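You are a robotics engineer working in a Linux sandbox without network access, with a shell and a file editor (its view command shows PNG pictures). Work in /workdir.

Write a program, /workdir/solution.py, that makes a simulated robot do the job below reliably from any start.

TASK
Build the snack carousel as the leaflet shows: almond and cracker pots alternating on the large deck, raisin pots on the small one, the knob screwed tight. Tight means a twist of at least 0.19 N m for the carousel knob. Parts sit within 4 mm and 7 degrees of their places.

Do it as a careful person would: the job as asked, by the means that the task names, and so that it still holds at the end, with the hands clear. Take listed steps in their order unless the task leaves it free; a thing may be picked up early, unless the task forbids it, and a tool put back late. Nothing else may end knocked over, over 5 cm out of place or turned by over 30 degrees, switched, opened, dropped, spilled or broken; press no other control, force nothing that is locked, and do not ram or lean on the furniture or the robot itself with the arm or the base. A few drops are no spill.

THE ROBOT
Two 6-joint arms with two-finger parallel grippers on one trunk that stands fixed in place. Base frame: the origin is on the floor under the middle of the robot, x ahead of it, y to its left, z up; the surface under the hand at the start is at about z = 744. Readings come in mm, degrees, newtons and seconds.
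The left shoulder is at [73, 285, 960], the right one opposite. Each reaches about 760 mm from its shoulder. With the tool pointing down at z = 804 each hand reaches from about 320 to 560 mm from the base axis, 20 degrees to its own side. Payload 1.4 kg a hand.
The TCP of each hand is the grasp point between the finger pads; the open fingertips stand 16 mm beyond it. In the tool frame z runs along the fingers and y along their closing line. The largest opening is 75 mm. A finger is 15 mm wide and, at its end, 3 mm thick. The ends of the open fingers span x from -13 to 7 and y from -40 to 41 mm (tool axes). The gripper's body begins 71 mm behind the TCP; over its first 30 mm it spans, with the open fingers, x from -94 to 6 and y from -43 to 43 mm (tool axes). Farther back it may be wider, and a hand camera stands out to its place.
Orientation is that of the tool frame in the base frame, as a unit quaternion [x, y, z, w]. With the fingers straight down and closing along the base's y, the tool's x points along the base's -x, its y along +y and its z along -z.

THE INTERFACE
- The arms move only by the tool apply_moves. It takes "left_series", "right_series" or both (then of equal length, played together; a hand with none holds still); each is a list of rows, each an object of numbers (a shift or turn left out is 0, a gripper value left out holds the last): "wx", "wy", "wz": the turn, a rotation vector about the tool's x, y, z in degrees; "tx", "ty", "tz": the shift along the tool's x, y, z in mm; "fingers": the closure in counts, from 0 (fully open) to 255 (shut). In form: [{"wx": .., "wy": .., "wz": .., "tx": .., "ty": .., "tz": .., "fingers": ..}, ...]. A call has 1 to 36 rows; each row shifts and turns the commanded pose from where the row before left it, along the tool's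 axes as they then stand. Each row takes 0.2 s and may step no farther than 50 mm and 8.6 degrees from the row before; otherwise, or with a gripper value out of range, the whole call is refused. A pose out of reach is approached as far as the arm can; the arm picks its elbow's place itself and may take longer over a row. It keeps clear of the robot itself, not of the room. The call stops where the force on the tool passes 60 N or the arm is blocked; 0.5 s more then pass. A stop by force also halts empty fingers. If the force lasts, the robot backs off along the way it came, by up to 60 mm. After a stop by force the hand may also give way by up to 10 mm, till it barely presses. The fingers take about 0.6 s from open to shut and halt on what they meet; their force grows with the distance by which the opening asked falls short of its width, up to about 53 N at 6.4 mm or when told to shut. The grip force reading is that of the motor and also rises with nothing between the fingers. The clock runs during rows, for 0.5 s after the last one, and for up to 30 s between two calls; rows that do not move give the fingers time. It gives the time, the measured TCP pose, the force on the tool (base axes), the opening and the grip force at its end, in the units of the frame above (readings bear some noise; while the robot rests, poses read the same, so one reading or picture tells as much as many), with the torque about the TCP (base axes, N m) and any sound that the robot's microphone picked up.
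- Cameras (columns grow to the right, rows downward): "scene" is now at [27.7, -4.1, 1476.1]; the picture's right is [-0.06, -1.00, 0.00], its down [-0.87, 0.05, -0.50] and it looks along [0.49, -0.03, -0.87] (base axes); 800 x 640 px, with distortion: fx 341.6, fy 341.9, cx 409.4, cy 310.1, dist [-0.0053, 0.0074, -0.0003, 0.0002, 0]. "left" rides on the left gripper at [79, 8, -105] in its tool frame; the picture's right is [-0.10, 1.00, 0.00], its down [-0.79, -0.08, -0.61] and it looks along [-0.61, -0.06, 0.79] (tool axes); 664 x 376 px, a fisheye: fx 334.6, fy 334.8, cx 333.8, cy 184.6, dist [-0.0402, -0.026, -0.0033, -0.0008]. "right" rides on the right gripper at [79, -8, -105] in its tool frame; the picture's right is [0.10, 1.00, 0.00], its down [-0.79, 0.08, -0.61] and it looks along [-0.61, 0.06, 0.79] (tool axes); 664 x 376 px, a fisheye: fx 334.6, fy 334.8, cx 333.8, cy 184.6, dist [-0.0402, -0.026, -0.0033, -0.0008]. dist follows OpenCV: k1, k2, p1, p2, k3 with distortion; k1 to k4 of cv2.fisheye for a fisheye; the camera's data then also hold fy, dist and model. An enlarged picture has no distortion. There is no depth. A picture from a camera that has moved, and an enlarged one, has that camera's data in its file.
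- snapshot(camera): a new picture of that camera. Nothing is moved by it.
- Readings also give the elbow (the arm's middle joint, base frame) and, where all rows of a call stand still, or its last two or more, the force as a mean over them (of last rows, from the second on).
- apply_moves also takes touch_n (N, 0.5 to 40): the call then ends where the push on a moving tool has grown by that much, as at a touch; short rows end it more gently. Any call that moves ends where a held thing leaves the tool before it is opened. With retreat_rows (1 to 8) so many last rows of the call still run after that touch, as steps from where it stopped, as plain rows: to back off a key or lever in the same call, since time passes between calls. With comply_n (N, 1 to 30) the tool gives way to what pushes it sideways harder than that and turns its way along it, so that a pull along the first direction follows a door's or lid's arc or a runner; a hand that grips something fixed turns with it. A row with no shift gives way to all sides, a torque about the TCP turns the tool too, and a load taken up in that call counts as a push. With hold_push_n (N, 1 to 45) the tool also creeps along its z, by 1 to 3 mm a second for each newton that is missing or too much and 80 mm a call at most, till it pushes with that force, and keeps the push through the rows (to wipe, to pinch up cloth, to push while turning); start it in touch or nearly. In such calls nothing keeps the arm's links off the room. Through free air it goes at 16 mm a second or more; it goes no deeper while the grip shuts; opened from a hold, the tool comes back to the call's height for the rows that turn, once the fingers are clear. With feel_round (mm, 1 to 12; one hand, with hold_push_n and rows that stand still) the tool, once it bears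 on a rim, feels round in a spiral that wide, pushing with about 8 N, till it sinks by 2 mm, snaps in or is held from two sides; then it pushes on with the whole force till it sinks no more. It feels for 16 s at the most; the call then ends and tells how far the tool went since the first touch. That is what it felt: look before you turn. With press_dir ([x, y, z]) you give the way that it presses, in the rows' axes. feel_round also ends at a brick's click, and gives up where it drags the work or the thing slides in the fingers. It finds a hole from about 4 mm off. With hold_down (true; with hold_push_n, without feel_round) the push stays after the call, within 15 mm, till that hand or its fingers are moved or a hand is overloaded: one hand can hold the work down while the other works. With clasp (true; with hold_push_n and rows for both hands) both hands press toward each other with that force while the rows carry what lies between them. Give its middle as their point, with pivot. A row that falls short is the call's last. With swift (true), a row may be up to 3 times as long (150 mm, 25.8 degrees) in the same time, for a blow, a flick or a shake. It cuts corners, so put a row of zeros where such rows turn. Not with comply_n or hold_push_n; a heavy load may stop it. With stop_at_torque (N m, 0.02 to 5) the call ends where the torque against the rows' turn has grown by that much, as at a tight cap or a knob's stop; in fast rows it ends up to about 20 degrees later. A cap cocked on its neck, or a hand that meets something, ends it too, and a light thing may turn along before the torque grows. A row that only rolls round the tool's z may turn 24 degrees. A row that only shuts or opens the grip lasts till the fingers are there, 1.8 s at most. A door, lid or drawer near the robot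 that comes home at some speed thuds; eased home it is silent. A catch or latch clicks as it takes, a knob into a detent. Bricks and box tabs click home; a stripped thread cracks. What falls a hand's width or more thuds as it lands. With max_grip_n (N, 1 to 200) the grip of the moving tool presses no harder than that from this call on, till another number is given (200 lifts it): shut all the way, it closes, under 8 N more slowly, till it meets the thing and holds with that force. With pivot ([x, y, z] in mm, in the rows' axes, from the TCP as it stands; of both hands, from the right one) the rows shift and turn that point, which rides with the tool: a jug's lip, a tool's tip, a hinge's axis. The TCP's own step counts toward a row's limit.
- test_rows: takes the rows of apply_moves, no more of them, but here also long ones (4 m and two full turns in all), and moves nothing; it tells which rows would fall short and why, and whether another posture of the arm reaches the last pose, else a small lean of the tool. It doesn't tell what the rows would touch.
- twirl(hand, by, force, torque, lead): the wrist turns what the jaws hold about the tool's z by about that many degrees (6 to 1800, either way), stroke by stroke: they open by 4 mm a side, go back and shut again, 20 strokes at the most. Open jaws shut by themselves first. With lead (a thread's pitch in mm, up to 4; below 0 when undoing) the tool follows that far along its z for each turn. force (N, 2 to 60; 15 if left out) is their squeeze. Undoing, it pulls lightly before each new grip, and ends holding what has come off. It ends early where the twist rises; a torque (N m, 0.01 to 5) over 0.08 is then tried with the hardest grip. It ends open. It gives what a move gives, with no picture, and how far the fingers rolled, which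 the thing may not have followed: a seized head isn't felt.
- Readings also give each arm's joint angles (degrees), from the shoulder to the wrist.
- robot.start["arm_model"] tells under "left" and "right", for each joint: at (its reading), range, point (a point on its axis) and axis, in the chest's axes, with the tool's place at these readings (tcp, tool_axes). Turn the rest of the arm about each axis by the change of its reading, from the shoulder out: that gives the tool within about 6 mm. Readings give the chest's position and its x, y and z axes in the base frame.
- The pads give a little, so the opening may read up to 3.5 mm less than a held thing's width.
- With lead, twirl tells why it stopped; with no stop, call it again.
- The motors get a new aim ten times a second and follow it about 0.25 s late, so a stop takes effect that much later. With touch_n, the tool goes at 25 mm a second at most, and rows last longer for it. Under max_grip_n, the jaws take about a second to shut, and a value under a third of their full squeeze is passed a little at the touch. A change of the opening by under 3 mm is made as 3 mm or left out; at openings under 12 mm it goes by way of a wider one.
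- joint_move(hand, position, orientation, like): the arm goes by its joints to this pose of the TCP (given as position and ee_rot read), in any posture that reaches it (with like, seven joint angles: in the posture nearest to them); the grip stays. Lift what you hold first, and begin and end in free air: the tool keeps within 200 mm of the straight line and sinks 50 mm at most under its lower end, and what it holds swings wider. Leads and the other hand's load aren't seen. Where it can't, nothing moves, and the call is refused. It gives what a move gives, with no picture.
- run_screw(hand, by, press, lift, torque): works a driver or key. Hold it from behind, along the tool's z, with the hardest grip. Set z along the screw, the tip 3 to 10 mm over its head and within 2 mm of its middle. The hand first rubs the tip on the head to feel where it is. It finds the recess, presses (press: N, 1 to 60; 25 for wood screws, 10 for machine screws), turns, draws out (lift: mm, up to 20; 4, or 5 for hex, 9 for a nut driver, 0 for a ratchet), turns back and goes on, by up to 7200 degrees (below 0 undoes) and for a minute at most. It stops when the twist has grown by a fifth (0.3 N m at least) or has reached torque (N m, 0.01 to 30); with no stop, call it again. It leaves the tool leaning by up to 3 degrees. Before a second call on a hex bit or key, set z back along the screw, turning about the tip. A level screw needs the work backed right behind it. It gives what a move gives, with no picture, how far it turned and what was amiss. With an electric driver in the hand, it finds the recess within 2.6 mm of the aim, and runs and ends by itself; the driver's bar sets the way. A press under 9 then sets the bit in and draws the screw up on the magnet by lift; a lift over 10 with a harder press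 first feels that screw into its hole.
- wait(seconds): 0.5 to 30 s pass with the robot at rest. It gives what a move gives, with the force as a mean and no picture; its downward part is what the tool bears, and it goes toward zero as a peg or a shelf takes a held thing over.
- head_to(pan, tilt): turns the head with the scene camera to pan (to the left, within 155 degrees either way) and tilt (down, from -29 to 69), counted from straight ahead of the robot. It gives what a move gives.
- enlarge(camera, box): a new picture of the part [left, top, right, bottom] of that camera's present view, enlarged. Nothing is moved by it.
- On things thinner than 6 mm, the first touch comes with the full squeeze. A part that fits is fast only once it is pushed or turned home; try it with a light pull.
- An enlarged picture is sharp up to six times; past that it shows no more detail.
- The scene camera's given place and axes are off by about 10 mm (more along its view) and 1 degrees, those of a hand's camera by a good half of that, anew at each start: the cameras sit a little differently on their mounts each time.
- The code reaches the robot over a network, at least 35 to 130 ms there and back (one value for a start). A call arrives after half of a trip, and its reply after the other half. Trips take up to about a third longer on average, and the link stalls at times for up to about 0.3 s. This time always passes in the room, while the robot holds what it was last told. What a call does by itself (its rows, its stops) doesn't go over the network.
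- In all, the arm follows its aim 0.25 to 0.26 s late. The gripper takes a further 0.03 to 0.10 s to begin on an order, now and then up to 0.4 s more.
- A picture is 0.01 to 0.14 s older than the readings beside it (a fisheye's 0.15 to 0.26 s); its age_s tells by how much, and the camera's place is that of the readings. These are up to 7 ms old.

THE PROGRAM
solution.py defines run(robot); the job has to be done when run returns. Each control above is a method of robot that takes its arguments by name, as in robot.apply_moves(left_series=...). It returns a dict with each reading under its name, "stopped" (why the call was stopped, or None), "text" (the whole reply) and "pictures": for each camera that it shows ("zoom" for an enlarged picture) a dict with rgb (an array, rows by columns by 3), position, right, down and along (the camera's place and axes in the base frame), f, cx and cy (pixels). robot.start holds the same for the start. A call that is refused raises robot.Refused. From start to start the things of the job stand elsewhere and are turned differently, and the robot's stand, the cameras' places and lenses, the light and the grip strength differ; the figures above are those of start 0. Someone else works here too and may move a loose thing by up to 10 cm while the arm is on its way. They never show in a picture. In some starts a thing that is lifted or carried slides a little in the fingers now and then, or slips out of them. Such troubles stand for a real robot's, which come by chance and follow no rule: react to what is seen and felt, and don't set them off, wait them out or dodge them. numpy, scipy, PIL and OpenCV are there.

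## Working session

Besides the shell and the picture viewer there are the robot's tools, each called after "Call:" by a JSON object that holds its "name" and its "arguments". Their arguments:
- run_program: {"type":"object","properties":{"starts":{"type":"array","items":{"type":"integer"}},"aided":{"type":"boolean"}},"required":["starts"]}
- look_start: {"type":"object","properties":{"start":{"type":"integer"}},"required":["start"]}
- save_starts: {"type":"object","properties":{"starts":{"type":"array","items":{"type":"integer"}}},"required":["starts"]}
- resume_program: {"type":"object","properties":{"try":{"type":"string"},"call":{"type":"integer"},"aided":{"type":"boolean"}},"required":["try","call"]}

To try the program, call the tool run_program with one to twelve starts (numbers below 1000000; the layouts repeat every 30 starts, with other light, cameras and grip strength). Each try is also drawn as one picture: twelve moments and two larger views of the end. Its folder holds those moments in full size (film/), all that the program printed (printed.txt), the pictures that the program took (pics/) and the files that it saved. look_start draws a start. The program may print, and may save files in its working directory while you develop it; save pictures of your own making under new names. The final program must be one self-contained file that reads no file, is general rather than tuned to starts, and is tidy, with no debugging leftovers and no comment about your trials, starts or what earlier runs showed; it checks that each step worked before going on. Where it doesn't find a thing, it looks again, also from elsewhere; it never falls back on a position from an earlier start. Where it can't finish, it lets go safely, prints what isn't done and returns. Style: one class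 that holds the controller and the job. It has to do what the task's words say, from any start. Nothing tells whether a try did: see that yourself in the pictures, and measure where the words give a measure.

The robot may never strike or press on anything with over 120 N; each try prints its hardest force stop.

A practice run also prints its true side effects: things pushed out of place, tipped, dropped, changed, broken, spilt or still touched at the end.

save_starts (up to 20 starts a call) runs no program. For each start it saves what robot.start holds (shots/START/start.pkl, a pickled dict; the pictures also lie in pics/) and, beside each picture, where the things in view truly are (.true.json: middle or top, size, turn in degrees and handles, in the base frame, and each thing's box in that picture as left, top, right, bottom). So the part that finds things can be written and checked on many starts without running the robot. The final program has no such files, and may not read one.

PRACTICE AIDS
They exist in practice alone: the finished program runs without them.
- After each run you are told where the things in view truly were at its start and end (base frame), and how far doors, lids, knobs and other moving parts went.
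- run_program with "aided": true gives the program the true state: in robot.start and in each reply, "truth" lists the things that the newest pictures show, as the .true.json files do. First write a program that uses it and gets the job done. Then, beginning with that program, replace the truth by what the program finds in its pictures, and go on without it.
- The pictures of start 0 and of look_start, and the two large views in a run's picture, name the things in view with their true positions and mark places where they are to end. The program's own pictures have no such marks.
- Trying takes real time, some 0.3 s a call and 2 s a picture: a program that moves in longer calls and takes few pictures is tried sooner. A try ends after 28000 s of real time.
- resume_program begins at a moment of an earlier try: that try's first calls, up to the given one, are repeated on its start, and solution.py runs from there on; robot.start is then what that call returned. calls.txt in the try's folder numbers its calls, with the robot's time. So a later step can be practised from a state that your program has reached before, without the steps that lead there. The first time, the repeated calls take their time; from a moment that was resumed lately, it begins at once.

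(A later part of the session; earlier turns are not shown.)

Call:
{"name": "run_program", "arguments": {"starts": [210,211,212,213,214,215,216,217]}}

```text
start 210: the program ran to its end; ended at 1576 s after 790 calls; force stops 0; side effects: none; picture: runs/035_start210/film.png
truly, at the start (base frame, mm): thrust bearing middle [370.0, -185.0, 758.0], turned -45.0 degrees; large deck middle [369.0, 238.0, 771.0], turned 172.0 degrees; almond pot middle [549.0, -137.0, 781.0], turned -126.0 degrees; cracker pot middle [531.0, -228.0, 781.0], turned 44.0 degrees; almond pot middle [390.0, -403.0, 781.0], turned 57.0 degrees; cracker pot middle [592.0, -303.0, 777.0], turned 164.0 degrees; almond pot middle [462.0, -233.0, 781.0], turned -116.0 degrees; cracker pot middle [427.0, -97.0, 776.0], turned -88.0 degrees; long spacer middle [394.0, -238.0, 772.0], turned -86.0 degrees; small deck middle [516.0, 486.0, 769.0], turned -49.0 degrees; raisin pot middle [553.0, -380.0, 775.0], turned 156.0 degrees; raisin pot middle [462.0, -313.0, 775.0], turned 91.0 degrees; raisin pot middle [466.0, -454.0, 775.0], turned -56.0 degrees; short spacer middle [347.0, -49.0, 753.0], turned 43.0 degrees; brass collar middle [393.0, -463.0, 757.0], turned 157.0 degrees; carousel knob middle [553.0, -473.0, 772.0], turned 112.0 degrees
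truly, at the end (base frame, mm): large deck middle [472.0, 18.0, 795.0], turned 33.0 degrees; cracker pot middle [507.0, -37.0, 813.0], turned -27.0 degrees; almond pot middle [441.0, -40.0, 813.0], turned 120.0 degrees; cracker pot middle [405.0, 16.0, 813.0], turned 174.0 degrees; almond pot middle [436.0, 73.0, 813.0], turned -71.0 degrees; cracker pot middle [503.0, 76.0, 813.0], turned 78.0 degrees; small deck middle [472.0, 18.0, 867.0], turned 160.0 degrees; raisin pot middle [425.0, 11.0, 880.0], turned 7.0 degrees; raisin pot middle [501.0, -18.0, 880.0], turned 111.0 degrees; raisin pot middle [488.0, 62.0, 880.0], turned 15.0 degrees; short spacer middle [472.0, 18.0, 892.0], turned -93.0 degrees; brass collar middle [472.0, 18.0, 905.0], turned -171.0 degrees; carousel knob middle [472.0, 18.0, 930.0], turned -85.0 degrees
Trouble (large deck): something is not where it was
The carousel is built; its knob has held 0.32 N m.

start 211: the program ran to its end; ended at 1494 s after 759 calls; force stops 0; side effects: none; picture: runs/035_start211/film.png
truly, at the start (base frame, mm): thrust bearing middle [376.0, -144.0, 756.0], turned -131.0 degrees; large deck middle [452.0, 207.0, 769.0], turned 175.0 degrees; almond pot middle [583.0, -126.0, 776.0], turned 36.0 degrees; cracker pot middle [546.0, -255.0, 780.0], turned -151.0 degrees; almond pot middle [524.0, -410.0, 780.0], turned 116.0 degrees; cracker pot middle [360.0, -293.0, 780.0], turned 79.0 degrees; almond pot middle [463.0, -249.0, 780.0], turned -124.0 degrees; cracker pot middle [469.0, -171.0, 780.0], turned -164.0 degrees; long spacer middle [336.0, -225.0, 752.0], turned 87.0 degrees; small deck middle [460.0, 469.0, 767.0], turned -39.0 degrees; raisin pot middle [518.0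, -489.0, 773.0], turned 156.0 degrees; raisin pot middle [511.0, -326.0, 773.0], turned 4.0 degrees; raisin pot middle [452.0, -405.0, 773.0], turned -44.0 degrees; short spacer middle [481.0, -106.0, 750.0], turned 177.0 degrees; brass collar middle [344.0, -439.0, 755.0], turned 122.0 degrees; carousel knob middle [402.0, -486.0, 770.0], turned 7.0 degrees
truly, at the end (base frame, mm): large deck middle [494.0, -3.0, 794.0], turned -62.0 degrees; almond pot middle [492.0, -72.0, 813.0], turned 76.0 degrees; cracker pot middle [432.0, -35.0, 813.0], turned -86.0 degrees; almond pot middle [435.0, 34.0, 813.0], turned 132.0 degrees; cracker pot middle [497.0, 67.0, 813.0], turned -160.0 degrees; cracker pot middle [553.0, -39.0, 813.0], turned -153.0 degrees; small deck middle [495.0, -3.0, 870.0], turned 50.0 degrees; raisin pot middle [449.0, -21.0, 884.0], turned -103.0 degrees; raisin pot middle [504.0, 45.0, 884.0], turned 169.0 degrees; raisin pot middle [534.0, -35.0, 884.0], turned -90.0 degrees; short spacer middle [495.0, -3.0, 897.0], turned 13.0 degrees; brass collar middle [495.0, -3.0, 910.0], turned 5.0 degrees; carousel knob middle [495.0, -3.0, 937.0], turned -57.0 degrees
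The carousel is built; its knob has held 0.28 N m.

start 212: the program ran to its end; ended at 1502 s after 793 calls; force stops 0; side effects: none; picture: runs/035_start212/film.png
truly, at the start (base frame, mm): thrust bearing middle [474.0, -216.0, 745.0], turned 105.0 degrees; large deck middle [464.0, 218.0, 757.0], turned 23.0 degrees; almond pot middle [632.0, -258.0, 763.0], turned 74.0 degrees; cracker pot middle [571.0, -366.0, 768.0], turned 86.0 degrees; almond pot middle [635.0, -446.0, 759.0], turned -12.0 degrees; cracker pot middle [399.0, -115.0, 759.0], turned -83.0 degrees; almond pot middle [503.0, -288.0, 768.0], turned -120.0 degrees; cracker pot middle [572.0, -146.0, 759.0], turned 28.0 degrees; long spacer middle [434.0, -287.0, 758.0], turned -90.0 degrees; small deck middle [462.0, 452.0, 755.0], turned 113.0 degrees; raisin pot middle [436.0, -537.0, 761.0], turned 135.0 degrees; raisin pot middle [482.0, -371.0, 761.0], turned -145.0 degrees; raisin pot middle [453.0, -461.0, 761.0], turned 24.0 degrees; short spacer middle [503.0, -144.0, 739.0], turned -176.0 degrees; brass collar middle [613.0, -501.0, 739.0], turned 19.0 degrees; carousel knob middle [512.0, -533.0, 758.0], turned 0.0 degrees
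truly, at the end (base frame, mm): large deck middle [502.0, -25.0, 781.0], turned 5.0 degrees; almond pot middle [442.0, 4.0, 799.0], turned 60.0 degrees; cracker pot middle [447.0, -62.0, 799.0], turned 171.0 degrees; almond pot middle [508.0, -91.0, 799.0], turned 74.0 degrees; cracker pot middle [497.0, 42.0, 799.0], turned -27.0 degrees; small deck middle [503.0, -24.0, 854.0], turned 61.0 degrees; raisin pot middle [501.0, 23.0, 868.0], turned -114.0 degrees; raisin pot middle [461.0, -48.0, 868.0], turned -70.0 degrees; raisin pot middle [545.0, -46.0, 868.0], turned 101.0 degrees; short spacer middle [503.0, -25.0, 879.0], turned 120.0 degrees; brass collar middle [503.0, -24.0, 893.0], turned 71.0 degrees; carousel knob middle [503.0, -25.0, 918.0], turned -48.0 degrees
Trouble (pot): something is not where it was
The carousel is built; its knob has held 0.28 N m.

start 213: the program ran to its end; ended at 1618 s after 837 calls; force stops 0; side effects: none; picture: runs/035_start213/film.png
truly, at the start (base frame, mm): thrust bearing middle [415.0, -68.0, 738.0], turned 138.0 degrees; large deck middle [504.0, 283.0, 759.0], turned -103.0 degrees; almond pot middle [645.0, -103.0, 765.0], turned 117.0 degrees; cracker pot middle [592.0, -193.0, 770.0], turned 42.0 degrees; almond pot middle [557.0, -363.0, 770.0], turned -130.0 degrees; cracker pot middle [620.0, -270.0, 770.0], turned 34.0 degrees; almond pot middle [524.0, -196.0, 770.0], turned -118.0 degrees; cracker pot middle [533.0, -59.0, 761.0], turned 135.0 degrees; long spacer middle [425.0, -144.0, 760.0], turned -87.0 degrees; small deck middle [484.0, 522.0, 757.0], turned -31.0 degrees; raisin pot middle [680.0, -411.0, 751.0], turned 95.0 degrees; raisin pot middle [527.0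, -270.0, 763.0], turned -78.0 degrees; raisin pot middle [438.0, -401.0, 763.0], turned -167.0 degrees; short spacer middle [442.0, -301.0, 750.0], turned -134.0 degrees; brass collar middle [541.0, -451.0, 746.0], turned 100.0 degrees; carousel knob middle [418.0, -467.0, 752.0], turned 38.0 degrees
truly, at the end (base frame, mm): large deck middle [530.0, 60.0, 783.0], turned -5.0 degrees; almond pot middle [524.0, -5.0, 801.0], turned 161.0 degrees; cracker pot middle [536.0, 125.0, 801.0], turned -32.0 degrees; almond pot middle [476.0, 99.0, 801.0], turned 20.0 degrees; cracker pot middle [470.0, 34.0, 801.0], turned 80.0 degrees; cracker pot middle [583.0, 23.0, 801.0], turned -40.0 degrees; small deck middle [530.0, 60.0, 855.0], turned 50.0 degrees; raisin pot middle [485.0, 44.0, 868.0], turned 165.0 degrees; raisin pot middle [538.0, 106.0, 868.0], turned 107.0 degrees; raisin pot middle [566.0, 30.0, 868.0], turned -89.0 degrees; short spacer middle [530.0, 60.0, 879.0], turned -114.0 degrees; brass collar middle [531.0, 61.0, 892.0], turned -165.0 degrees; carousel knob middle [531.0, 60.0, 918.0], turned -72.0 degrees
Trouble (pot): the raisin pot did not stay where it was set down
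The carousel is built; its knob has held 0.26 N m.

start 214: the program ran to its end; ended at 1749 s after 899 calls; force stops 0; side effects: none; picture: runs/035_start214/film.png
truly, at the start (base frame, mm): thrust bearing middle [358.0, -182.0, 748.0], turned 25.0 degrees; large deck middle [492.0, 200.0, 763.0], turned 82.0 degrees; almond pot middle [466.0, -131.0, 773.0], turned -103.0 degrees; cracker pot middle [535.0, -250.0, 773.0], turned 36.0 degrees; almond pot middle [458.0, -389.0, 773.0], turned 93.0 degrees; cracker pot middle [530.0, -328.0, 773.0], turned 76.0 degrees; almond pot middle [464.0, -246.0, 773.0], turned -124.0 degrees; cracker pot middle [358.0, -349.0, 773.0], turned -121.0 degrees; long spacer middle [587.0, -189.0, 754.0], turned -112.0 degrees; small deck middle [618.0, 452.0, 761.0], turned 150.0 degrees; raisin pot middle [520.0, -449.0, 766.0], turned -127.0 degrees; raisin pot middle [428.0, -324.0, 766.0], turned -81.0 degrees; raisin pot middle [456.0, -538.0, 761.0], turned 152.0 degrees; short spacer middle [363.0, -263.0, 752.0], turned -47.0 degrees; brass collar middle [368.0, -411.0, 748.0], turned 100.0 degrees; carousel knob middle [399.0, -506.0, 763.0], turned -1.0 degrees
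truly, at the end (base frame, mm): large deck middle [496.0, -3.0, 787.0], turned 27.0 degrees; almond pot middle [466.0, 59.0, 806.0], turned 141.0 degrees; cracker pot middle [427.0, 1.0, 806.0], turned -33.0 degrees; almond pot middle [457.0, -61.0, 806.0], turned 169.0 degrees; cracker pot middle [528.0, -65.0, 806.0], turned -15.0 degrees; cracker pot middle [535.0, 54.0, 806.0], turned 123.0 degrees; small deck middle [496.0, -3.0, 863.0], turned -93.0 degrees; raisin pot middle [518.0, -46.0, 876.0], turned -116.0 degrees; raisin pot middle [522.0, 39.0, 876.0], turned 46.0 degrees; raisin pot middle [446.0, 1.0, 876.0], turned -88.0 degrees; short spacer middle [495.0, -3.0, 888.0], turned -23.0 degrees; brass collar middle [495.0, -3.0, 902.0], turned -13.0 degrees; carousel knob middle [496.0, -3.0, 928.0], turned -46.0 degrees
Trouble (pot): something is not where it was
Trouble (pot): stopped in row 15 (right hand): the held thing left the tool; the commanded pose is now the measured one
Trouble (short spacer): the short spacer cannot be set there as it is held
Trouble (short spacer): the short spacer cannot be set there as it is held
The carousel is built; its knob has held 0.34 N m.

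start 215: the program ran to its end; ended at 1705 s after 856 calls; force stops 0; side effects: none; picture: runs/035_start215/film.png
truly, at the start (base frame, mm): thrust bearing middle [346.0, -147.0, 751.0], turned 12.0 degrees; large deck middle [470.0, 222.0, 765.0], turned -89.0 degrees; almond pot middle [508.0, -178.0, 776.0], turned -7.0 degrees; cracker pot middle [499.0, -257.0, 776.0], turned 33.0 degrees; almond pot middle [300.0, -252.0, 772.0], turned 16.0 degrees; cracker pot middle [541.0, -367.0, 771.0], turned -103.0 degrees; almond pot middle [425.0, -249.0, 776.0], turned -127.0 degrees; cracker pot middle [434.0, -170.0, 776.0], turned -167.0 degrees; long spacer middle [490.0, -112.0, 747.0], turned -27.0 degrees; small deck middle [433.0, 466.0, 763.0], turned -99.0 degrees; raisin pot middle [482.0, -514.0, 768.0], turned -139.0 degrees; raisin pot middle [458.0, -337.0, 768.0], turned -36.0 degrees; raisin pot middle [418.0, -438.0, 768.0], turned 141.0 degrees; short spacer middle [415.0, -100.0, 745.0], turned 175.0 degrees; brass collar middle [293.0, -408.0, 747.0], turned -97.0 degrees; carousel knob middle [339.0, -563.0, 756.0], turned 136.0 degrees
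truly, at the end (base frame, mm): large deck middle [470.0, -9.0, 790.0], turned -115.0 degrees; almond pot middle [412.0, -49.0, 810.0], turned -44.0 degrees; cracker pot middle [529.0, 32.0, 809.0], turned 52.0 degrees; almond pot middle [535.0, -39.0, 809.0], turned -173.0 degrees; cracker pot middle [476.0, -80.0, 809.0], turned 13.0 degrees; almond pot middle [466.0, 62.0, 810.0], turned -69.0 degrees; cracker pot middle [407.0, 22.0, 810.0], turned -56.0 degrees; small deck middle [470.0, -9.0, 868.0], turned 28.0 degrees; raisin pot middle [418.0, -5.0, 882.0], turned 52.0 degrees; raisin pot middle [496.0, 34.0, 882.0], turned -75.0 degrees; raisin pot middle [494.0, -53.0, 882.0], turned -88.0 degrees; short spacer middle [470.0, -10.0, 895.0], turned -157.0 degrees; brass collar middle [470.0, -9.0, 909.0], turned 104.0 degrees; carousel knob middle [470.0, -10.0, 936.0], turned -9.0 degrees
Trouble (pot): the fingers missed the raisin pot
The carousel is built; its knob has held 0.29 N m.

start 216: the program ran to its end; ended at 1533 s after 803 calls; force stops 0; side effects: none; picture: runs/035_start216/film.png
truly, at the start (base frame, mm): thrust bearing middle [464.0, -193.0, 762.0], turned 136.0 degrees; large deck middle [457.0, 289.0, 775.0], turned -70.0 degrees; almond pot middle [564.0, -130.0, 785.0], turned -2.0 degrees; cracker pot middle [378.0, -212.0, 782.0], turned -6.0 degrees; almond pot middle [509.0, -435.0, 785.0], turned -19.0 degrees; cracker pot middle [613.0, -272.0, 781.0], turned 13.0 degrees; almond pot middle [613.0, -198.0, 781.0], turned -101.0 degrees; cracker pot middle [500.0, -53.0, 779.0], turned -9.0 degrees; long spacer middle [613.0, -70.0, 767.0], turned -15.0 degrees; small deck middle [465.0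, 530.0, 774.0], turned -128.0 degrees; raisin pot middle [583.0, -458.0, 778.0], turned -9.0 degrees; raisin pot middle [491.0, -276.0, 778.0], turned -82.0 degrees; raisin pot middle [489.0, -351.0, 778.0], turned -42.0 degrees; short spacer middle [395.0, -84.0, 761.0], turned 68.0 degrees; brass collar middle [608.0, -361.0, 752.0], turned -83.0 degrees; carousel knob middle [412.0, -436.0, 775.0], turned 20.0 degrees
truly, at the end (base frame, mm): large deck middle [521.0, 52.0, 798.0], turned 180.0 degrees; almond pot middle [578.0, 85.0, 816.0], turned 16.0 degrees; cracker pot middle [521.0, 118.0, 816.0], turned -133.0 degrees; almond pot middle [464.0, 84.0, 816.0], turned 147.0 degrees; cracker pot middle [463.0, 20.0, 816.0], turned 64.0 degrees; almond pot middle [521.0, -14.0, 816.0], turned -21.0 degrees; cracker pot middle [578.0, 19.0, 816.0], turned -18.0 degrees; small deck middle [522.0, 52.0, 871.0], turned -68.0 degrees; raisin pot middle [479.0, 33.0, 884.0], turned 65.0 degrees; raisin pot middle [529.0, 99.0, 884.0], turned 92.0 degrees; raisin pot middle [559.0, 24.0, 884.0], turned 34.0 degrees; short spacer middle [522.0, 52.0, 895.0], turned 84.0 degrees; brass collar middle [522.0, 52.0, 908.0], turned 8.0 degrees; carousel knob middle [522.0, 52.0, 934.0], turned 159.0 degrees
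Trouble (pot): something is not where it was
The carousel is built; its knob has held 0.32 N m.

start 217: the program ran to its end; ended at 1511 s after 766 calls; force stops 0; side effects: none; picture: runs/035_start217/film.png
truly, at the start (base frame, mm): thrust bearing middle [457.0, -213.0, 754.0], turned -85.0 degrees; large deck middle [457.0, 199.0, 767.0], turned -79.0 degrees; almond pot middle [595.0, -175.0, 777.0], turned -64.0 degrees; cracker pot middle [602.0, -277.0, 777.0], turned 45.0 degrees; almond pot middle [663.0, -453.0, 774.0], turned -54.0 degrees; cracker pot middle [608.0, -352.0, 777.0], turned 85.0 degrees; almond pot middle [505.0, -350.0, 777.0], turned 177.0 degrees; cracker pot middle [526.0, -208.0, 777.0], turned -155.0 degrees; long spacer middle [504.0, -268.0, 767.0], turned -161.0 degrees; small deck middle [420.0, 439.0, 765.0], turned -110.0 degrees; raisin pot middle [658.0, -554.0, 762.0], turned 19.0 degrees; raisin pot middle [411.0, -112.0, 762.0], turned -44.0 degrees; raisin pot middle [470.0, -431.0, 770.0], turned 95.0 degrees; short spacer middle [452.0, -383.0, 757.0], turned 75.0 degrees; brass collar middle [418.0, -466.0, 744.0], turned 111.0 degrees; carousel knob middle [533.0, -537.0, 767.0], turned -78.0 degrees
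truly, at the end (base frame, mm): large deck middle [529.0, -29.0, 791.0], turned 3.0 degrees; almond pot middle [526.0, 38.0, 809.0], turned -121.0 degrees; cracker pot middle [470.0, 2.0, 809.0], turned 177.0 degrees; almond pot middle [473.0, -64.0, 809.0], turned 21.0 degrees; cracker pot middle [532.0, -96.0, 809.0], turned 163.0 degrees; small deck middle [528.0, -28.0, 864.0], turned -118.0 degrees; raisin pot middle [486.0, -6.0, 877.0], turned -176.0 degrees; raisin pot middle [530.0, -76.0, 877.0], turned 30.0 degrees; raisin pot middle [569.0, -2.0, 877.0], turned -35.0 degrees; short spacer middle [528.0, -28.0, 889.0], turned 145.0 degrees; brass collar middle [528.0, -28.0, 902.0], turned -147.0 degrees; carousel knob middle [528.0, -29.0, 928.0], turned 43.0 degrees
The carousel is built; its knob has held 0.26 N m.
```

```bash
cd /workdir && export OMP_NUM_THREADS=1 OPENBLAS_NUM_THREADS=1 && cat ends.py && python3 ends.py 035
```

```text
"""ends.py RUN: the last overhead zoom of each try, cropped to the carousel -> m.png"""
import sys,glob,os,numpy as np
from PIL import Image,ImageDraw
ims=[]
for r in sorted(glob.glob('runs/%s_*'%sys.argv[1])):
    fs=sorted(glob.glob(r+'/pics/*_zoom.png'),key=lambda f:int(os.path.basename(f).split('_')[0]))
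    im=Image.open(fs[-2]).convert('RGB'); a=np.array(im).astype(int); m=(a[...,2]-a[...,1]>22); m[:im.height//4]=0
    y,x=np.median(np.argwhere(m),0) if m.any() else (im.height/2,im.width/2); h=im.width*.2
    im=im.crop((x-h,y-h*.85,x+h,y+h*1.15)).resize((320,320),Image.LANCZOS); ImageDraw.Draw(im).text((3,3),r[5:],fill=(255,0,255)); ims.append(im)
W=Image.new('RGB',(1280,320*((len(ims)+3)//4)))
for i,im in enumerate(ims): W.paste(im,(i%4*320,i//4*320))
W.save('m.png')
```

View /workdir/m.png

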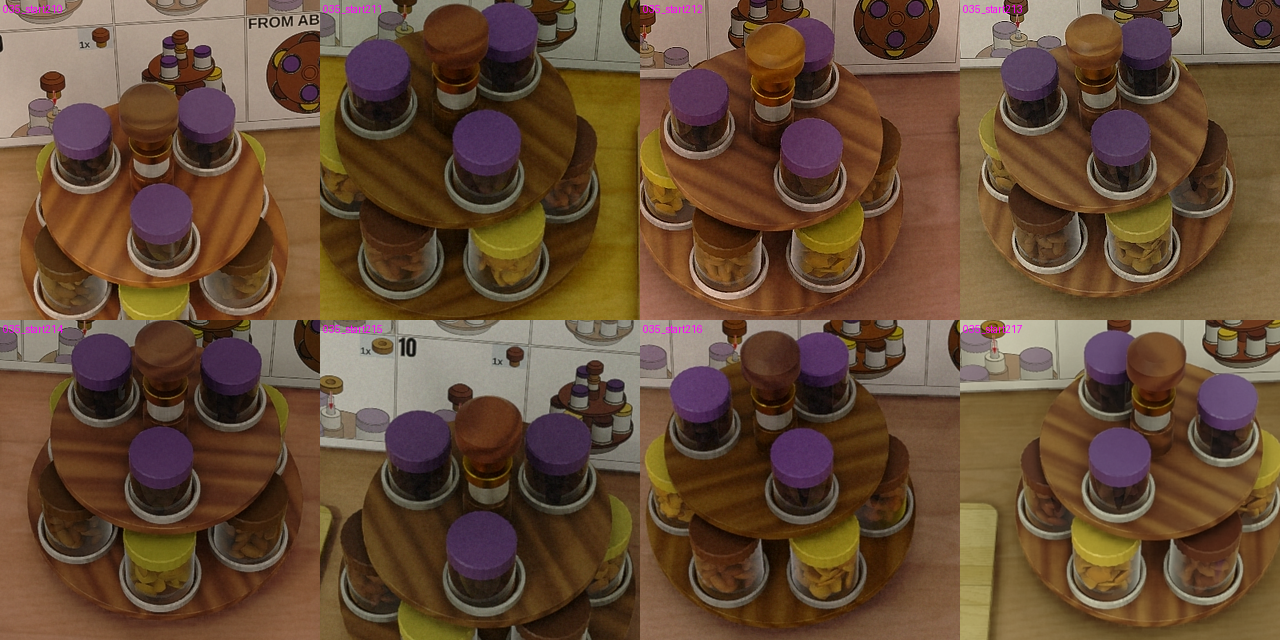

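Call:
{"name": "run_program", "arguments": {"starts": [218,219,220,221,222,223,224,225]}}

```text
start 218: the program ran to its end; ended at 1619 s after 864 calls; force stops 0; side effects: none; picture: runs/036_start218/film.png
truly, at the start (base frame, mm): thrust bearing middle [414.0, -60.0, 758.0], turned -134.0 degrees; large deck middle [452.0, 326.0, 774.0], turned -84.0 degrees; almond pot middle [666.0, -17.0, 769.0], turned -1.0 degrees; cracker pot middle [594.0, -163.0, 783.0], turned 41.0 degrees; almond pot middle [593.0, -366.0, 783.0], turned 17.0 degrees; cracker pot middle [668.0, -234.0, 768.0], turned 94.0 degrees; almond pot middle [525.0, -165.0, 783.0], turned -119.0 degrees; cracker pot middle [523.0, -90.0, 783.0], turned -159.0 degrees; long spacer middle [440.0, -300.0, 774.0], turned 41.0 degrees; small deck middle [454.0, 555.0, 772.0], turned -156.0 degrees; raisin pot middle [597.0, -446.0, 772.0], turned -42.0 degrees; raisin pot middle [499.0, -300.0, 776.0], turned 180.0 degrees; raisin pot middle [430.0, -367.0, 776.0], turned -151.0 degrees; short spacer middle [458.0, -242.0, 763.0], turned -89.0 degrees; brass collar middle [403.0, -233.0, 750.0], turned 117.0 degrees; carousel knob middle [413.0, -455.0, 765.0], turned 113.0 degrees
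truly, at the end (base frame, mm): large deck middle [545.0, 83.0, 797.0], turned -37.0 degrees; almond pot middle [479.0, 93.0, 815.0], turned 122.0 degrees; cracker pot middle [520.0, 145.0, 815.0], turned -22.0 degrees; almond pot middle [585.0, 137.0, 815.0], turned -89.0 degrees; cracker pot middle [505.0, 30.0, 815.0], turned -143.0 degrees; almond pot middle [571.0, 22.0, 815.0], turned 0.0 degrees; small deck middle [545.0, 83.0, 870.0], turned -157.0 degrees; raisin pot middle [527.0, 127.0, 883.0], turned 26.0 degrees; raisin pot middle [592.0, 77.0, 883.0], turned -88.0 degrees; raisin pot middle [517.0, 45.0, 883.0], turned -107.0 degrees; short spacer middle [545.0, 83.0, 895.0], turned -113.0 degrees; brass collar middle [545.0, 82.0, 908.0], turned 169.0 degrees; carousel knob middle [545.0, 83.0, 933.0], turned -5.0 degrees
Trouble (bearing): stopped in row 6 (right hand): the held thing left the tool; the commanded pose is now the measured one
The carousel is built; its knob has held 0.25 N m.

start 219: the program ran to its end; ended at 1601 s after 825 calls; force stops 0; side effects: none; picture: runs/036_start219/film.png
truly, at the start (base frame, mm): thrust bearing middle [422.0, -216.0, 754.0], turned -59.0 degrees; large deck middle [413.0, 263.0, 767.0], turned -72.0 degrees; almond pot middle [595.0, -145.0, 779.0], turned 59.0 degrees; cracker pot middle [576.0, -229.0, 779.0], turned 85.0 degrees; almond pot middle [579.0, -401.0, 779.0], turned 124.0 degrees; cracker pot middle [573.0, -319.0, 779.0], turned 84.0 degrees; almond pot middle [492.0, -241.0, 779.0], turned -116.0 degrees; cracker pot middle [486.0, -159.0, 779.0], turned -156.0 degrees; long spacer middle [423.0, -86.0, 750.0], turned 10.0 degrees; small deck middle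 [482.0, 478.0, 765.0], turned -4.0 degrees; raisin pot middle [567.0, -515.0, 772.0], turned -97.0 degrees; raisin pot middle [497.0, -324.0, 772.0], turned -76.0 degrees; raisin pot middle [503.0, -406.0, 772.0], turned -36.0 degrees; short spacer middle [447.0, -314.0, 757.0], turned 8.0 degrees; brass collar middle [414.0, -423.0, 752.0], turned -83.0 degrees; carousel knob middle [483.0, -516.0, 768.0], turned 53.0 degrees
truly, at the end (base frame, mm): large deck middle [494.0, 2.0, 794.0], turned -91.0 degrees; cracker pot middle [531.0, 64.0, 814.0], turned 141.0 degrees; almond pot middle [455.0, -61.0, 814.0], turned -132.0 degrees; cracker pot middle [529.0, -62.0, 814.0], turned 21.0 degrees; almond pot middle [458.0, 66.0, 814.0], turned -21.0 degrees; cracker pot middle [420.0, 3.0, 814.0], turned -65.0 degrees; small deck middle [494.0, 2.0, 874.0], turned -85.0 degrees; raisin pot middle [516.0, 49.0, 889.0], turned -5.0 degrees; raisin pot middle [442.0, -2.0, 889.0], turned -40.0 degrees; raisin pot middle [525.0, -40.0, 889.0], turned -18.0 degrees; short spacer middle [493.0, 2.0, 902.0], turned 74.0 degrees; brass collar middle [493.0, 2.0, 916.0], turned 163.0 degrees; carousel knob middle [493.0, 1.0, 944.0], turned -116.0 degrees
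Trouble (pot): something is not where it was
Trouble (pot): something is not where it was
The carousel is built; its knob has held 0.29 N m.

start 220: the program ran to its end; ended at 2025 s after 1145 calls; force stops 0; side effects: none; picture: runs/036_start220/film.png
truly, at the start (base frame, mm): thrust bearing middle [507.0, -177.0, 750.0], turned -40.0 degrees; large deck middle [559.0, 173.0, 762.0], turned 176.0 degrees; almond pot middle [667.0, -142.0, 769.0], turned -49.0 degrees; cracker pot middle [564.0, -395.0, 773.0], turned 36.0 degrees; almond pot middle [657.0, -419.0, 773.0], turned 120.0 degrees; cracker pot middle [657.0, -344.0, 773.0], turned 80.0 degrees; almond pot middle [482.0, -99.0, 764.0], turned -12.0 degrees; cracker pot middle [587.0, -194.0, 773.0], turned -160.0 degrees; long spacer middle [500.0, -384.0, 763.0], turned 156.0 degrees; small deck middle [600.0, 453.0, 761.0], turned -154.0 degrees; raisin pot middle [698.0, -555.0, 757.0], turned -50.0 degrees; raisin pot middle [574.0, -296.0, 766.0], turned 156.0 degrees; raisin pot middle [437.0, -457.0, 754.0], turned -90.0 degrees; short spacer middle [520.0, -318.0, 753.0], turned -65.0 degrees; brass collar middle [484.0, -511.0, 747.0], turned 170.0 degrees; carousel knob middle [547.0, -497.0, 763.0], turned 68.0 degrees
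truly, at the end (base frame, mm): large deck middle [631.0, 23.0, 786.0], turned 157.0 degrees; cracker pot middle [670.0, -31.0, 804.0], turned -171.0 degrees; almond pot middle [590.0, 78.0, 804.0], turned 54.0 degrees; cracker pot middle [658.0, 84.0, 804.0], turned 5.0 degrees; almond pot middle [604.0, -38.0, 804.0], turned 50.0 degrees; cracker pot middle [565.0, 16.0, 804.0], turned -149.0 degrees; small deck middle [630.0, 22.0, 859.0], turned -91.0 degrees; raisin pot middle [654.0, 64.0, 873.0], turned -175.0 degrees; raisin pot middle [653.0, -18.0, 873.0], turned -154.0 degrees; raisin pot middle [582.0, 24.0, 873.0], turned -86.0 degrees; short spacer middle [630.0, 22.0, 884.0], turned -115.0 degrees; brass collar middle [630.0, 22.0, 897.0], turned 76.0 degrees; carousel knob middle [630.0, 23.0, 923.0], turned 180.0 degrees
Trouble (tightening): stopped in row 1 (left hand): the arm was blocked; the commanded pose is now the measured one
Trouble (tightening): stopped in row 1 (right hand): the arm was blocked; the commanded pose is now the measured one
Trouble (tightening): stopped in row 1 (left hand): the arm was blocked; the commanded pose is now the measured one
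Trouble (tightening): stopped in row 1 (left hand): the arm was blocked; the commanded pose is now the measured one
Trouble (tightening): stopped in row 1 (left hand): the arm was blocked; the commanded pose is now the measured one
Not done: screw the knob tight

start 221: the program ran to its end; ended at 1595 s after 839 calls; force stops 0; side effects: none; picture: runs/036_start221/film.png
truly, at the start (base frame, mm): thrust bearing middle [389.0, -122.0, 757.0], turned -29.0 degrees; large deck middle [512.0, 223.0, 773.0], turned -89.0 degrees; almond pot middle [552.0, -153.0, 785.0], turned 140.0 degrees; cracker pot middle [554.0, -247.0, 785.0], turned -22.0 degrees; almond pot middle [583.0, -450.0, 779.0], turned -168.0 degrees; cracker pot middle [611.0, -322.0, 769.0], turned -94.0 degrees; almond pot middle [465.0, -261.0, 785.0], turned -125.0 degrees; cracker pot middle [475.0, -146.0, 785.0], turned -166.0 degrees; long spacer middle [392.0, -278.0, 774.0], turned -91.0 degrees; small deck middle [579.0, 456.0, 771.0], turned 101.0 degrees; raisin pot middle [593.0, -527.0, 765.0], turned -90.0 degrees; raisin pot middle [458.0, -340.0, 777.0], turned -85.0 degrees; raisin pot middle [489.0, -455.0, 777.0], turned 11.0 degrees; short spacer middle [363.0, -334.0, 763.0], turned -123.0 degrees; brass collar middle [346.0, -274.0, 755.0], turned -122.0 degrees; carousel knob middle [377.0, -515.0, 774.0], turned 111.0 degrees
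truly, at the end (base frame, mm): large deck middle [512.0, 1.0, 799.0], turned 2.0 degrees; almond pot middle [510.0, 71.0, 818.0], turned -149.0 degrees; cracker pot middle [450.0, 35.0, 818.0], turned 122.0 degrees; almond pot middle [451.0, -36.0, 818.0], turned -101.0 degrees; cracker pot middle [513.0, -69.0, 818.0], turned -56.0 degrees; cracker pot middle [571.0, 38.0, 818.0], turned 49.0 degrees; small deck middle [512.0, 0.0, 876.0], turned 118.0 degrees; raisin pot middle [469.0, 26.0, 890.0], turned 53.0 degrees; raisin pot middle [508.0, -50.0, 890.0], turned 52.0 degrees; raisin pot middle [556.0, 24.0, 890.0], turned -101.0 degrees; short spacer middle [512.0, 0.0, 902.0], turned -94.0 degrees; brass collar middle [512.0, 1.0, 916.0], turned -38.0 degrees; carousel knob middle [512.0, 1.0, 943.0], turned 82.0 degrees
Trouble (pot): something is not where it was
Trouble (collar): stopped in row 4 (right hand): the held thing left the tool; the commanded pose is now the measured one
The carousel is built; its knob has held 0.32 N m.

start 222: the program ran to its end; ended at 1603 s after 807 calls; force stops 0; side effects: none; picture: runs/036_start222/film.png
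truly, at the start (base frame, mm): thrust bearing middle [345.0, -146.0, 753.0], turned -139.0 degrees; large deck middle [444.0, 191.0, 769.0], turned 10.0 degrees; almond pot middle [522.0, -175.0, 780.0], turned 169.0 degrees; cracker pot middle [587.0, -282.0, 765.0], turned 87.0 degrees; almond pot middle [499.0, -433.0, 780.0], turned 118.0 degrees; cracker pot middle [501.0, -355.0, 780.0], turned 78.0 degrees; almond pot middle [432.0, -275.0, 780.0], turned -122.0 degrees; cracker pot middle [434.0, -197.0, 780.0], turned -162.0 degrees; long spacer middle [335.0, -264.0, 770.0], turned 0.0 degrees; small deck middle [421.0, 427.0, 767.0], turned 87.0 degrees; raisin pot middle [484.0, -527.0, 773.0], turned 52.0 degrees; raisin pot middle [410.0, -375.0, 773.0], turned -72.0 degrees; raisin pot middle [352.0, -589.0, 761.0], turned 174.0 degrees; short spacer middle [376.0, -218.0, 759.0], turned -144.0 degrees; brass collar middle [314.0, -375.0, 751.0], turned -120.0 degrees; carousel knob middle [417.0, -442.0, 770.0], turned 168.0 degrees
truly, at the end (base frame, mm): large deck middle [454.0, -28.0, 794.0], turned 81.0 degrees; almond pot middle [522.0, -39.0, 813.0], turned 149.0 degrees; cracker pot middle [386.0, -16.0, 813.0], turned -167.0 degrees; almond pot middle [411.0, -82.0, 813.0], turned 6.0 degrees; cracker pot middle [498.0, 25.0, 813.0], turned 150.0 degrees; almond pot middle [430.0, 37.0, 813.0], turned 14.0 degrees; cracker pot middle [479.0, -93.0, 813.0], turned 172.0 degrees; small deck middle [454.0, -28.0, 870.0], turned 25.0 degrees; raisin pot middle [475.0, -73.0, 884.0], turned 135.0 degrees; raisin pot middle [482.0, 13.0, 884.0], turned 43.0 degrees; raisin pot middle [404.0, -24.0, 884.0], turned -30.0 degrees; short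 spacer middle [454.0, -28.0, 896.0], turned -142.0 degrees; brass collar middle [454.0, -28.0, 910.0], turned 32.0 degrees; carousel knob middle [454.0, -28.0, 936.0], turned -89.0 degrees
Trouble (the knob's first turn): that is out of the arm's reach
The carousel is built; its knob has held 0.27 N m.

start 223: the program ran to its end; ended at 1645 s after 842 calls; force stops 0; side effects: none; picture: runs/036_start223/film.png
truly, at the start (base frame, mm): thrust bearing middle [416.0, -134.0, 753.0], turned -91.0 degrees; large deck middle [517.0, 300.0, 766.0], turned -80.0 degrees; almond pot middle [577.0, -74.0, 773.0], turned 85.0 degrees; cracker pot middle [595.0, -224.0, 778.0], turned -175.0 degrees; almond pot middle [501.0, -380.0, 778.0], turned 49.0 degrees; cracker pot middle [589.0, -303.0, 778.0], turned -92.0 degrees; almond pot middle [489.0, -216.0, 778.0], turned -121.0 degrees; cracker pot middle [488.0, -127.0, 778.0], turned 92.0 degrees; long spacer middle [627.0, -157.0, 749.0], turned -87.0 degrees; small deck middle [461.0, 499.0, 763.0], turned 2.0 degrees; raisin pot middle [442.0, -541.0, 758.0], turned -175.0 degrees; raisin pot middle [488.0, -296.0, 771.0], turned -81.0 degrees; raisin pot middle [331.0, -217.0, 758.0], turned 91.0 degrees; short spacer middle [391.0, -298.0, 756.0], turned -63.0 degrees; brass collar middle [403.0, -432.0, 752.0], turned 152.0 degrees; carousel knob middle [540.0, -486.0, 768.0], turned -35.0 degrees
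truly, at the end (base frame, mm): large deck middle [529.0, 25.0, 792.0], turned -174.0 degrees; almond pot middle [538.0, -46.0, 812.0], turned 131.0 degrees; cracker pot middle [471.0, -18.0, 812.0], turned -32.0 degrees; almond pot middle [464.0, 54.0, 812.0], turned -10.0 degrees; cracker pot middle [521.0, 96.0, 812.0], turned 163.0 degrees; small deck middle [529.0, 25.0, 871.0], turned -51.0 degrees; raisin pot middle [521.0, 77.0, 885.0], turned -69.0 degrees; raisin pot middle [489.0, -8.0, 885.0], turned 23.0 degrees; raisin pot middle [577.0, 8.0, 885.0], turned -41.0 degrees; short spacer middle [529.0, 25.0, 897.0], turned -45.0 degrees; brass collar middle [529.0, 25.0, 912.0], turned -82.0 degrees; carousel knob middle [528.0, 25.0, 939.0], turned 12.0 degrees
Trouble (pot): something is not where it was
Trouble (pot): the pot did not go into its ring
The carousel is built; its knob has held 0.36 N m.

start 224: the program ran to its end; ended at 1561 s after 799 calls; force stops 0; side effects: none; picture: runs/036_start224/film.png
truly, at the start (base frame, mm): thrust bearing middle [370.0, -71.0, 760.0], turned 41.0 degrees; large deck middle [399.0, 263.0, 776.0], turned -1.0 degrees; almond pot middle [376.0, -327.0, 787.0], turned -14.0 degrees; cracker pot middle [575.0, -197.0, 783.0], turned 173.0 degrees; almond pot middle [550.0, -374.0, 787.0], turned -88.0 degrees; cracker pot middle [510.0, -57.0, 779.0], turned 3.0 degrees; almond pot middle [412.0, -180.0, 787.0], turned 68.0 degrees; cracker pot middle [551.0, -276.0, 787.0], turned -10.0 degrees; long spacer middle [569.0, -141.0, 769.0], turned 123.0 degrees; small deck middle [522.0, 521.0, 774.0], turned -170.0 degrees; raisin pot middle [537.0, -454.0, 781.0], turned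 161.0 degrees; raisin pot middle [455.0, -276.0, 781.0], turned -79.0 degrees; raisin pot middle [398.0, -513.0, 769.0], turned -174.0 degrees; short spacer middle [445.0, -103.0, 767.0], turned -94.0 degrees; brass collar middle [340.0, -391.0, 758.0], turned 123.0 degrees; carousel knob middle [422.0, -407.0, 778.0], turned -96.0 degrees
truly, at the end (base frame, mm): large deck middle [473.0, 48.0, 801.0], turned -56.0 degrees; almond pot middle [468.0, 116.0, 820.0], turned -81.0 degrees; cracker pot middle [478.0, -19.0, 820.0], turned -105.0 degrees; almond pot middle [416.0, 12.0, 820.0], turned -6.0 degrees; almond pot middle [533.0, 18.0, 820.0], turned 78.0 degrees; cracker pot middle [413.0, 79.0, 820.0], turned -2.0 degrees; small deck middle [474.0, 49.0, 876.0], turned -114.0 degrees; raisin pot middle [480.0, 1.0, 889.0], turned -161.0 degrees; raisin pot middle [512.0, 77.0, 889.0], turned 17.0 degrees; raisin pot middle [430.0, 70.0, 889.0], turned -156.0 degrees; short spacer middle [473.0, 48.0, 901.0], turned -100.0 degrees; brass collar middle [474.0, 48.0, 914.0], turned 79.0 degrees; carousel knob middle [473.0, 48.0, 941.0], turned -108.0 degrees
The carousel is built; its knob has held 0.26 N m.

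start 225: the program ran to its end; ended at 1435 s after 710 calls; force stops 0; side effects: none; picture: runs/036_start225/film.png
truly, at the start (base frame, mm): thrust bearing middle [393.0, -286.0, 756.0], turned -6.0 degrees; large deck middle [498.0, 210.0, 768.0], turned 89.0 degrees; almond pot middle [536.0, -250.0, 778.0], turned -2.0 degrees; cracker pot middle [533.0, -324.0, 778.0], turned 38.0 degrees; almond pot middle [542.0, -565.0, 778.0], turned 101.0 degrees; cracker pot middle [530.0, -398.0, 778.0], turned 78.0 degrees; almond pot middle [465.0, -321.0, 778.0], turned -122.0 degrees; cracker pot middle [468.0, -248.0, 778.0], turned -162.0 degrees; long spacer middle [584.0, -167.0, 760.0], turned -141.0 degrees; small deck middle [396.0, 412.0, 766.0], turned -6.0 degrees; raisin pot middle [410.0, -594.0, 767.0], turned -5.0 degrees; raisin pot middle [373.0, -154.0, 763.0], turned -121.0 degrees; raisin pot middle [459.0, -469.0, 772.0], turned -42.0 degrees; short spacer middle [398.0, -377.0, 758.0], turned 143.0 degrees; brass collar middle [389.0, -501.0, 754.0], turned 123.0 degrees; carousel knob middle [519.0, -492.0, 769.0], turned -23.0 degrees
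truly, at the end (base frame, mm): large deck middle [486.0, -53.0, 792.0], turned 157.0 degrees; almond pot middle [421.0, -61.0, 810.0], turned -54.0 degrees; almond pot middle [526.0, -106.0, 810.0], turned -115.0 degrees; cracker pot middle [459.0, -114.0, 810.0], turned 152.0 degrees; almond pot middle [512.0, 8.0, 810.0], turned -70.0 degrees; cracker pot middle [447.0, -1.0, 810.0], turned 113.0 degrees; small deck middle [486.0, -53.0, 864.0], turned 100.0 degrees; raisin pot middle [456.0, -16.0, 877.0], turned 141.0 degrees; raisin pot middle [532.0, -45.0, 877.0], turned -83.0 degrees; raisin pot middle [470.0, -98.0, 877.0], turned -143.0 degrees; short spacer middle [486.0, -53.0, 888.0], turned -88.0 degrees; brass collar middle [486.0, -53.0, 901.0], turned 89.0 degrees; carousel knob middle [486.0, -53.0, 926.0], turned 91.0 degrees
The carousel is built; its knob has held 0.30 N m.
```

```bash
cd /workdir; ls runs/036_start220; cat runs/036_start220/printed.txt; grep -n -v "apply_moves$\|wait$\|snapshot$\|enlarge$" runs/036_start220/calls.txt | tail -40; python3 ends.py 036
```

```text
calls.txt
film
film.png
pics
printed.txt
solution.py
Trouble (tightening): stopped in row 1 (left hand): the arm was blocked; the commanded pose is now the measured one
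Trouble (tightening): stopped in row 1 (right hand): the arm was blocked; the commanded pose is now the measured one
Trouble (tightening): stopped in row 1 (left hand): the arm was blocked; the commanded pose is now the measured one
Trouble (tightening): stopped in row 1 (left hand): the arm was blocked; the commanded pose is now the measured one
Trouble (tightening): stopped in row 1 (left hand): the arm was blocked; the commanded pose is now the measured one
Not done: screw the knob tight
1:1 1.2 s head_to
121:121 236.1 s joint_move
163:163 308.5 s joint_move
255:255 487.9 s joint_move
336:336 648.5 s joint_move
414:414 790.8 s joint_move
443:443 845.0 s joint_move
516:516 979.4 s joint_move
606:606 1141.4 s joint_move
799:799 1517.1 s joint_move
844:844 1584.3 s joint_move
865:865 1623.1 s joint_move
926:926 1683.3 s joint_move
972:972 1756.1 s joint_move
1043:1043 1854.9 s joint_move
1141:1141 2020.1 s joint_move
```

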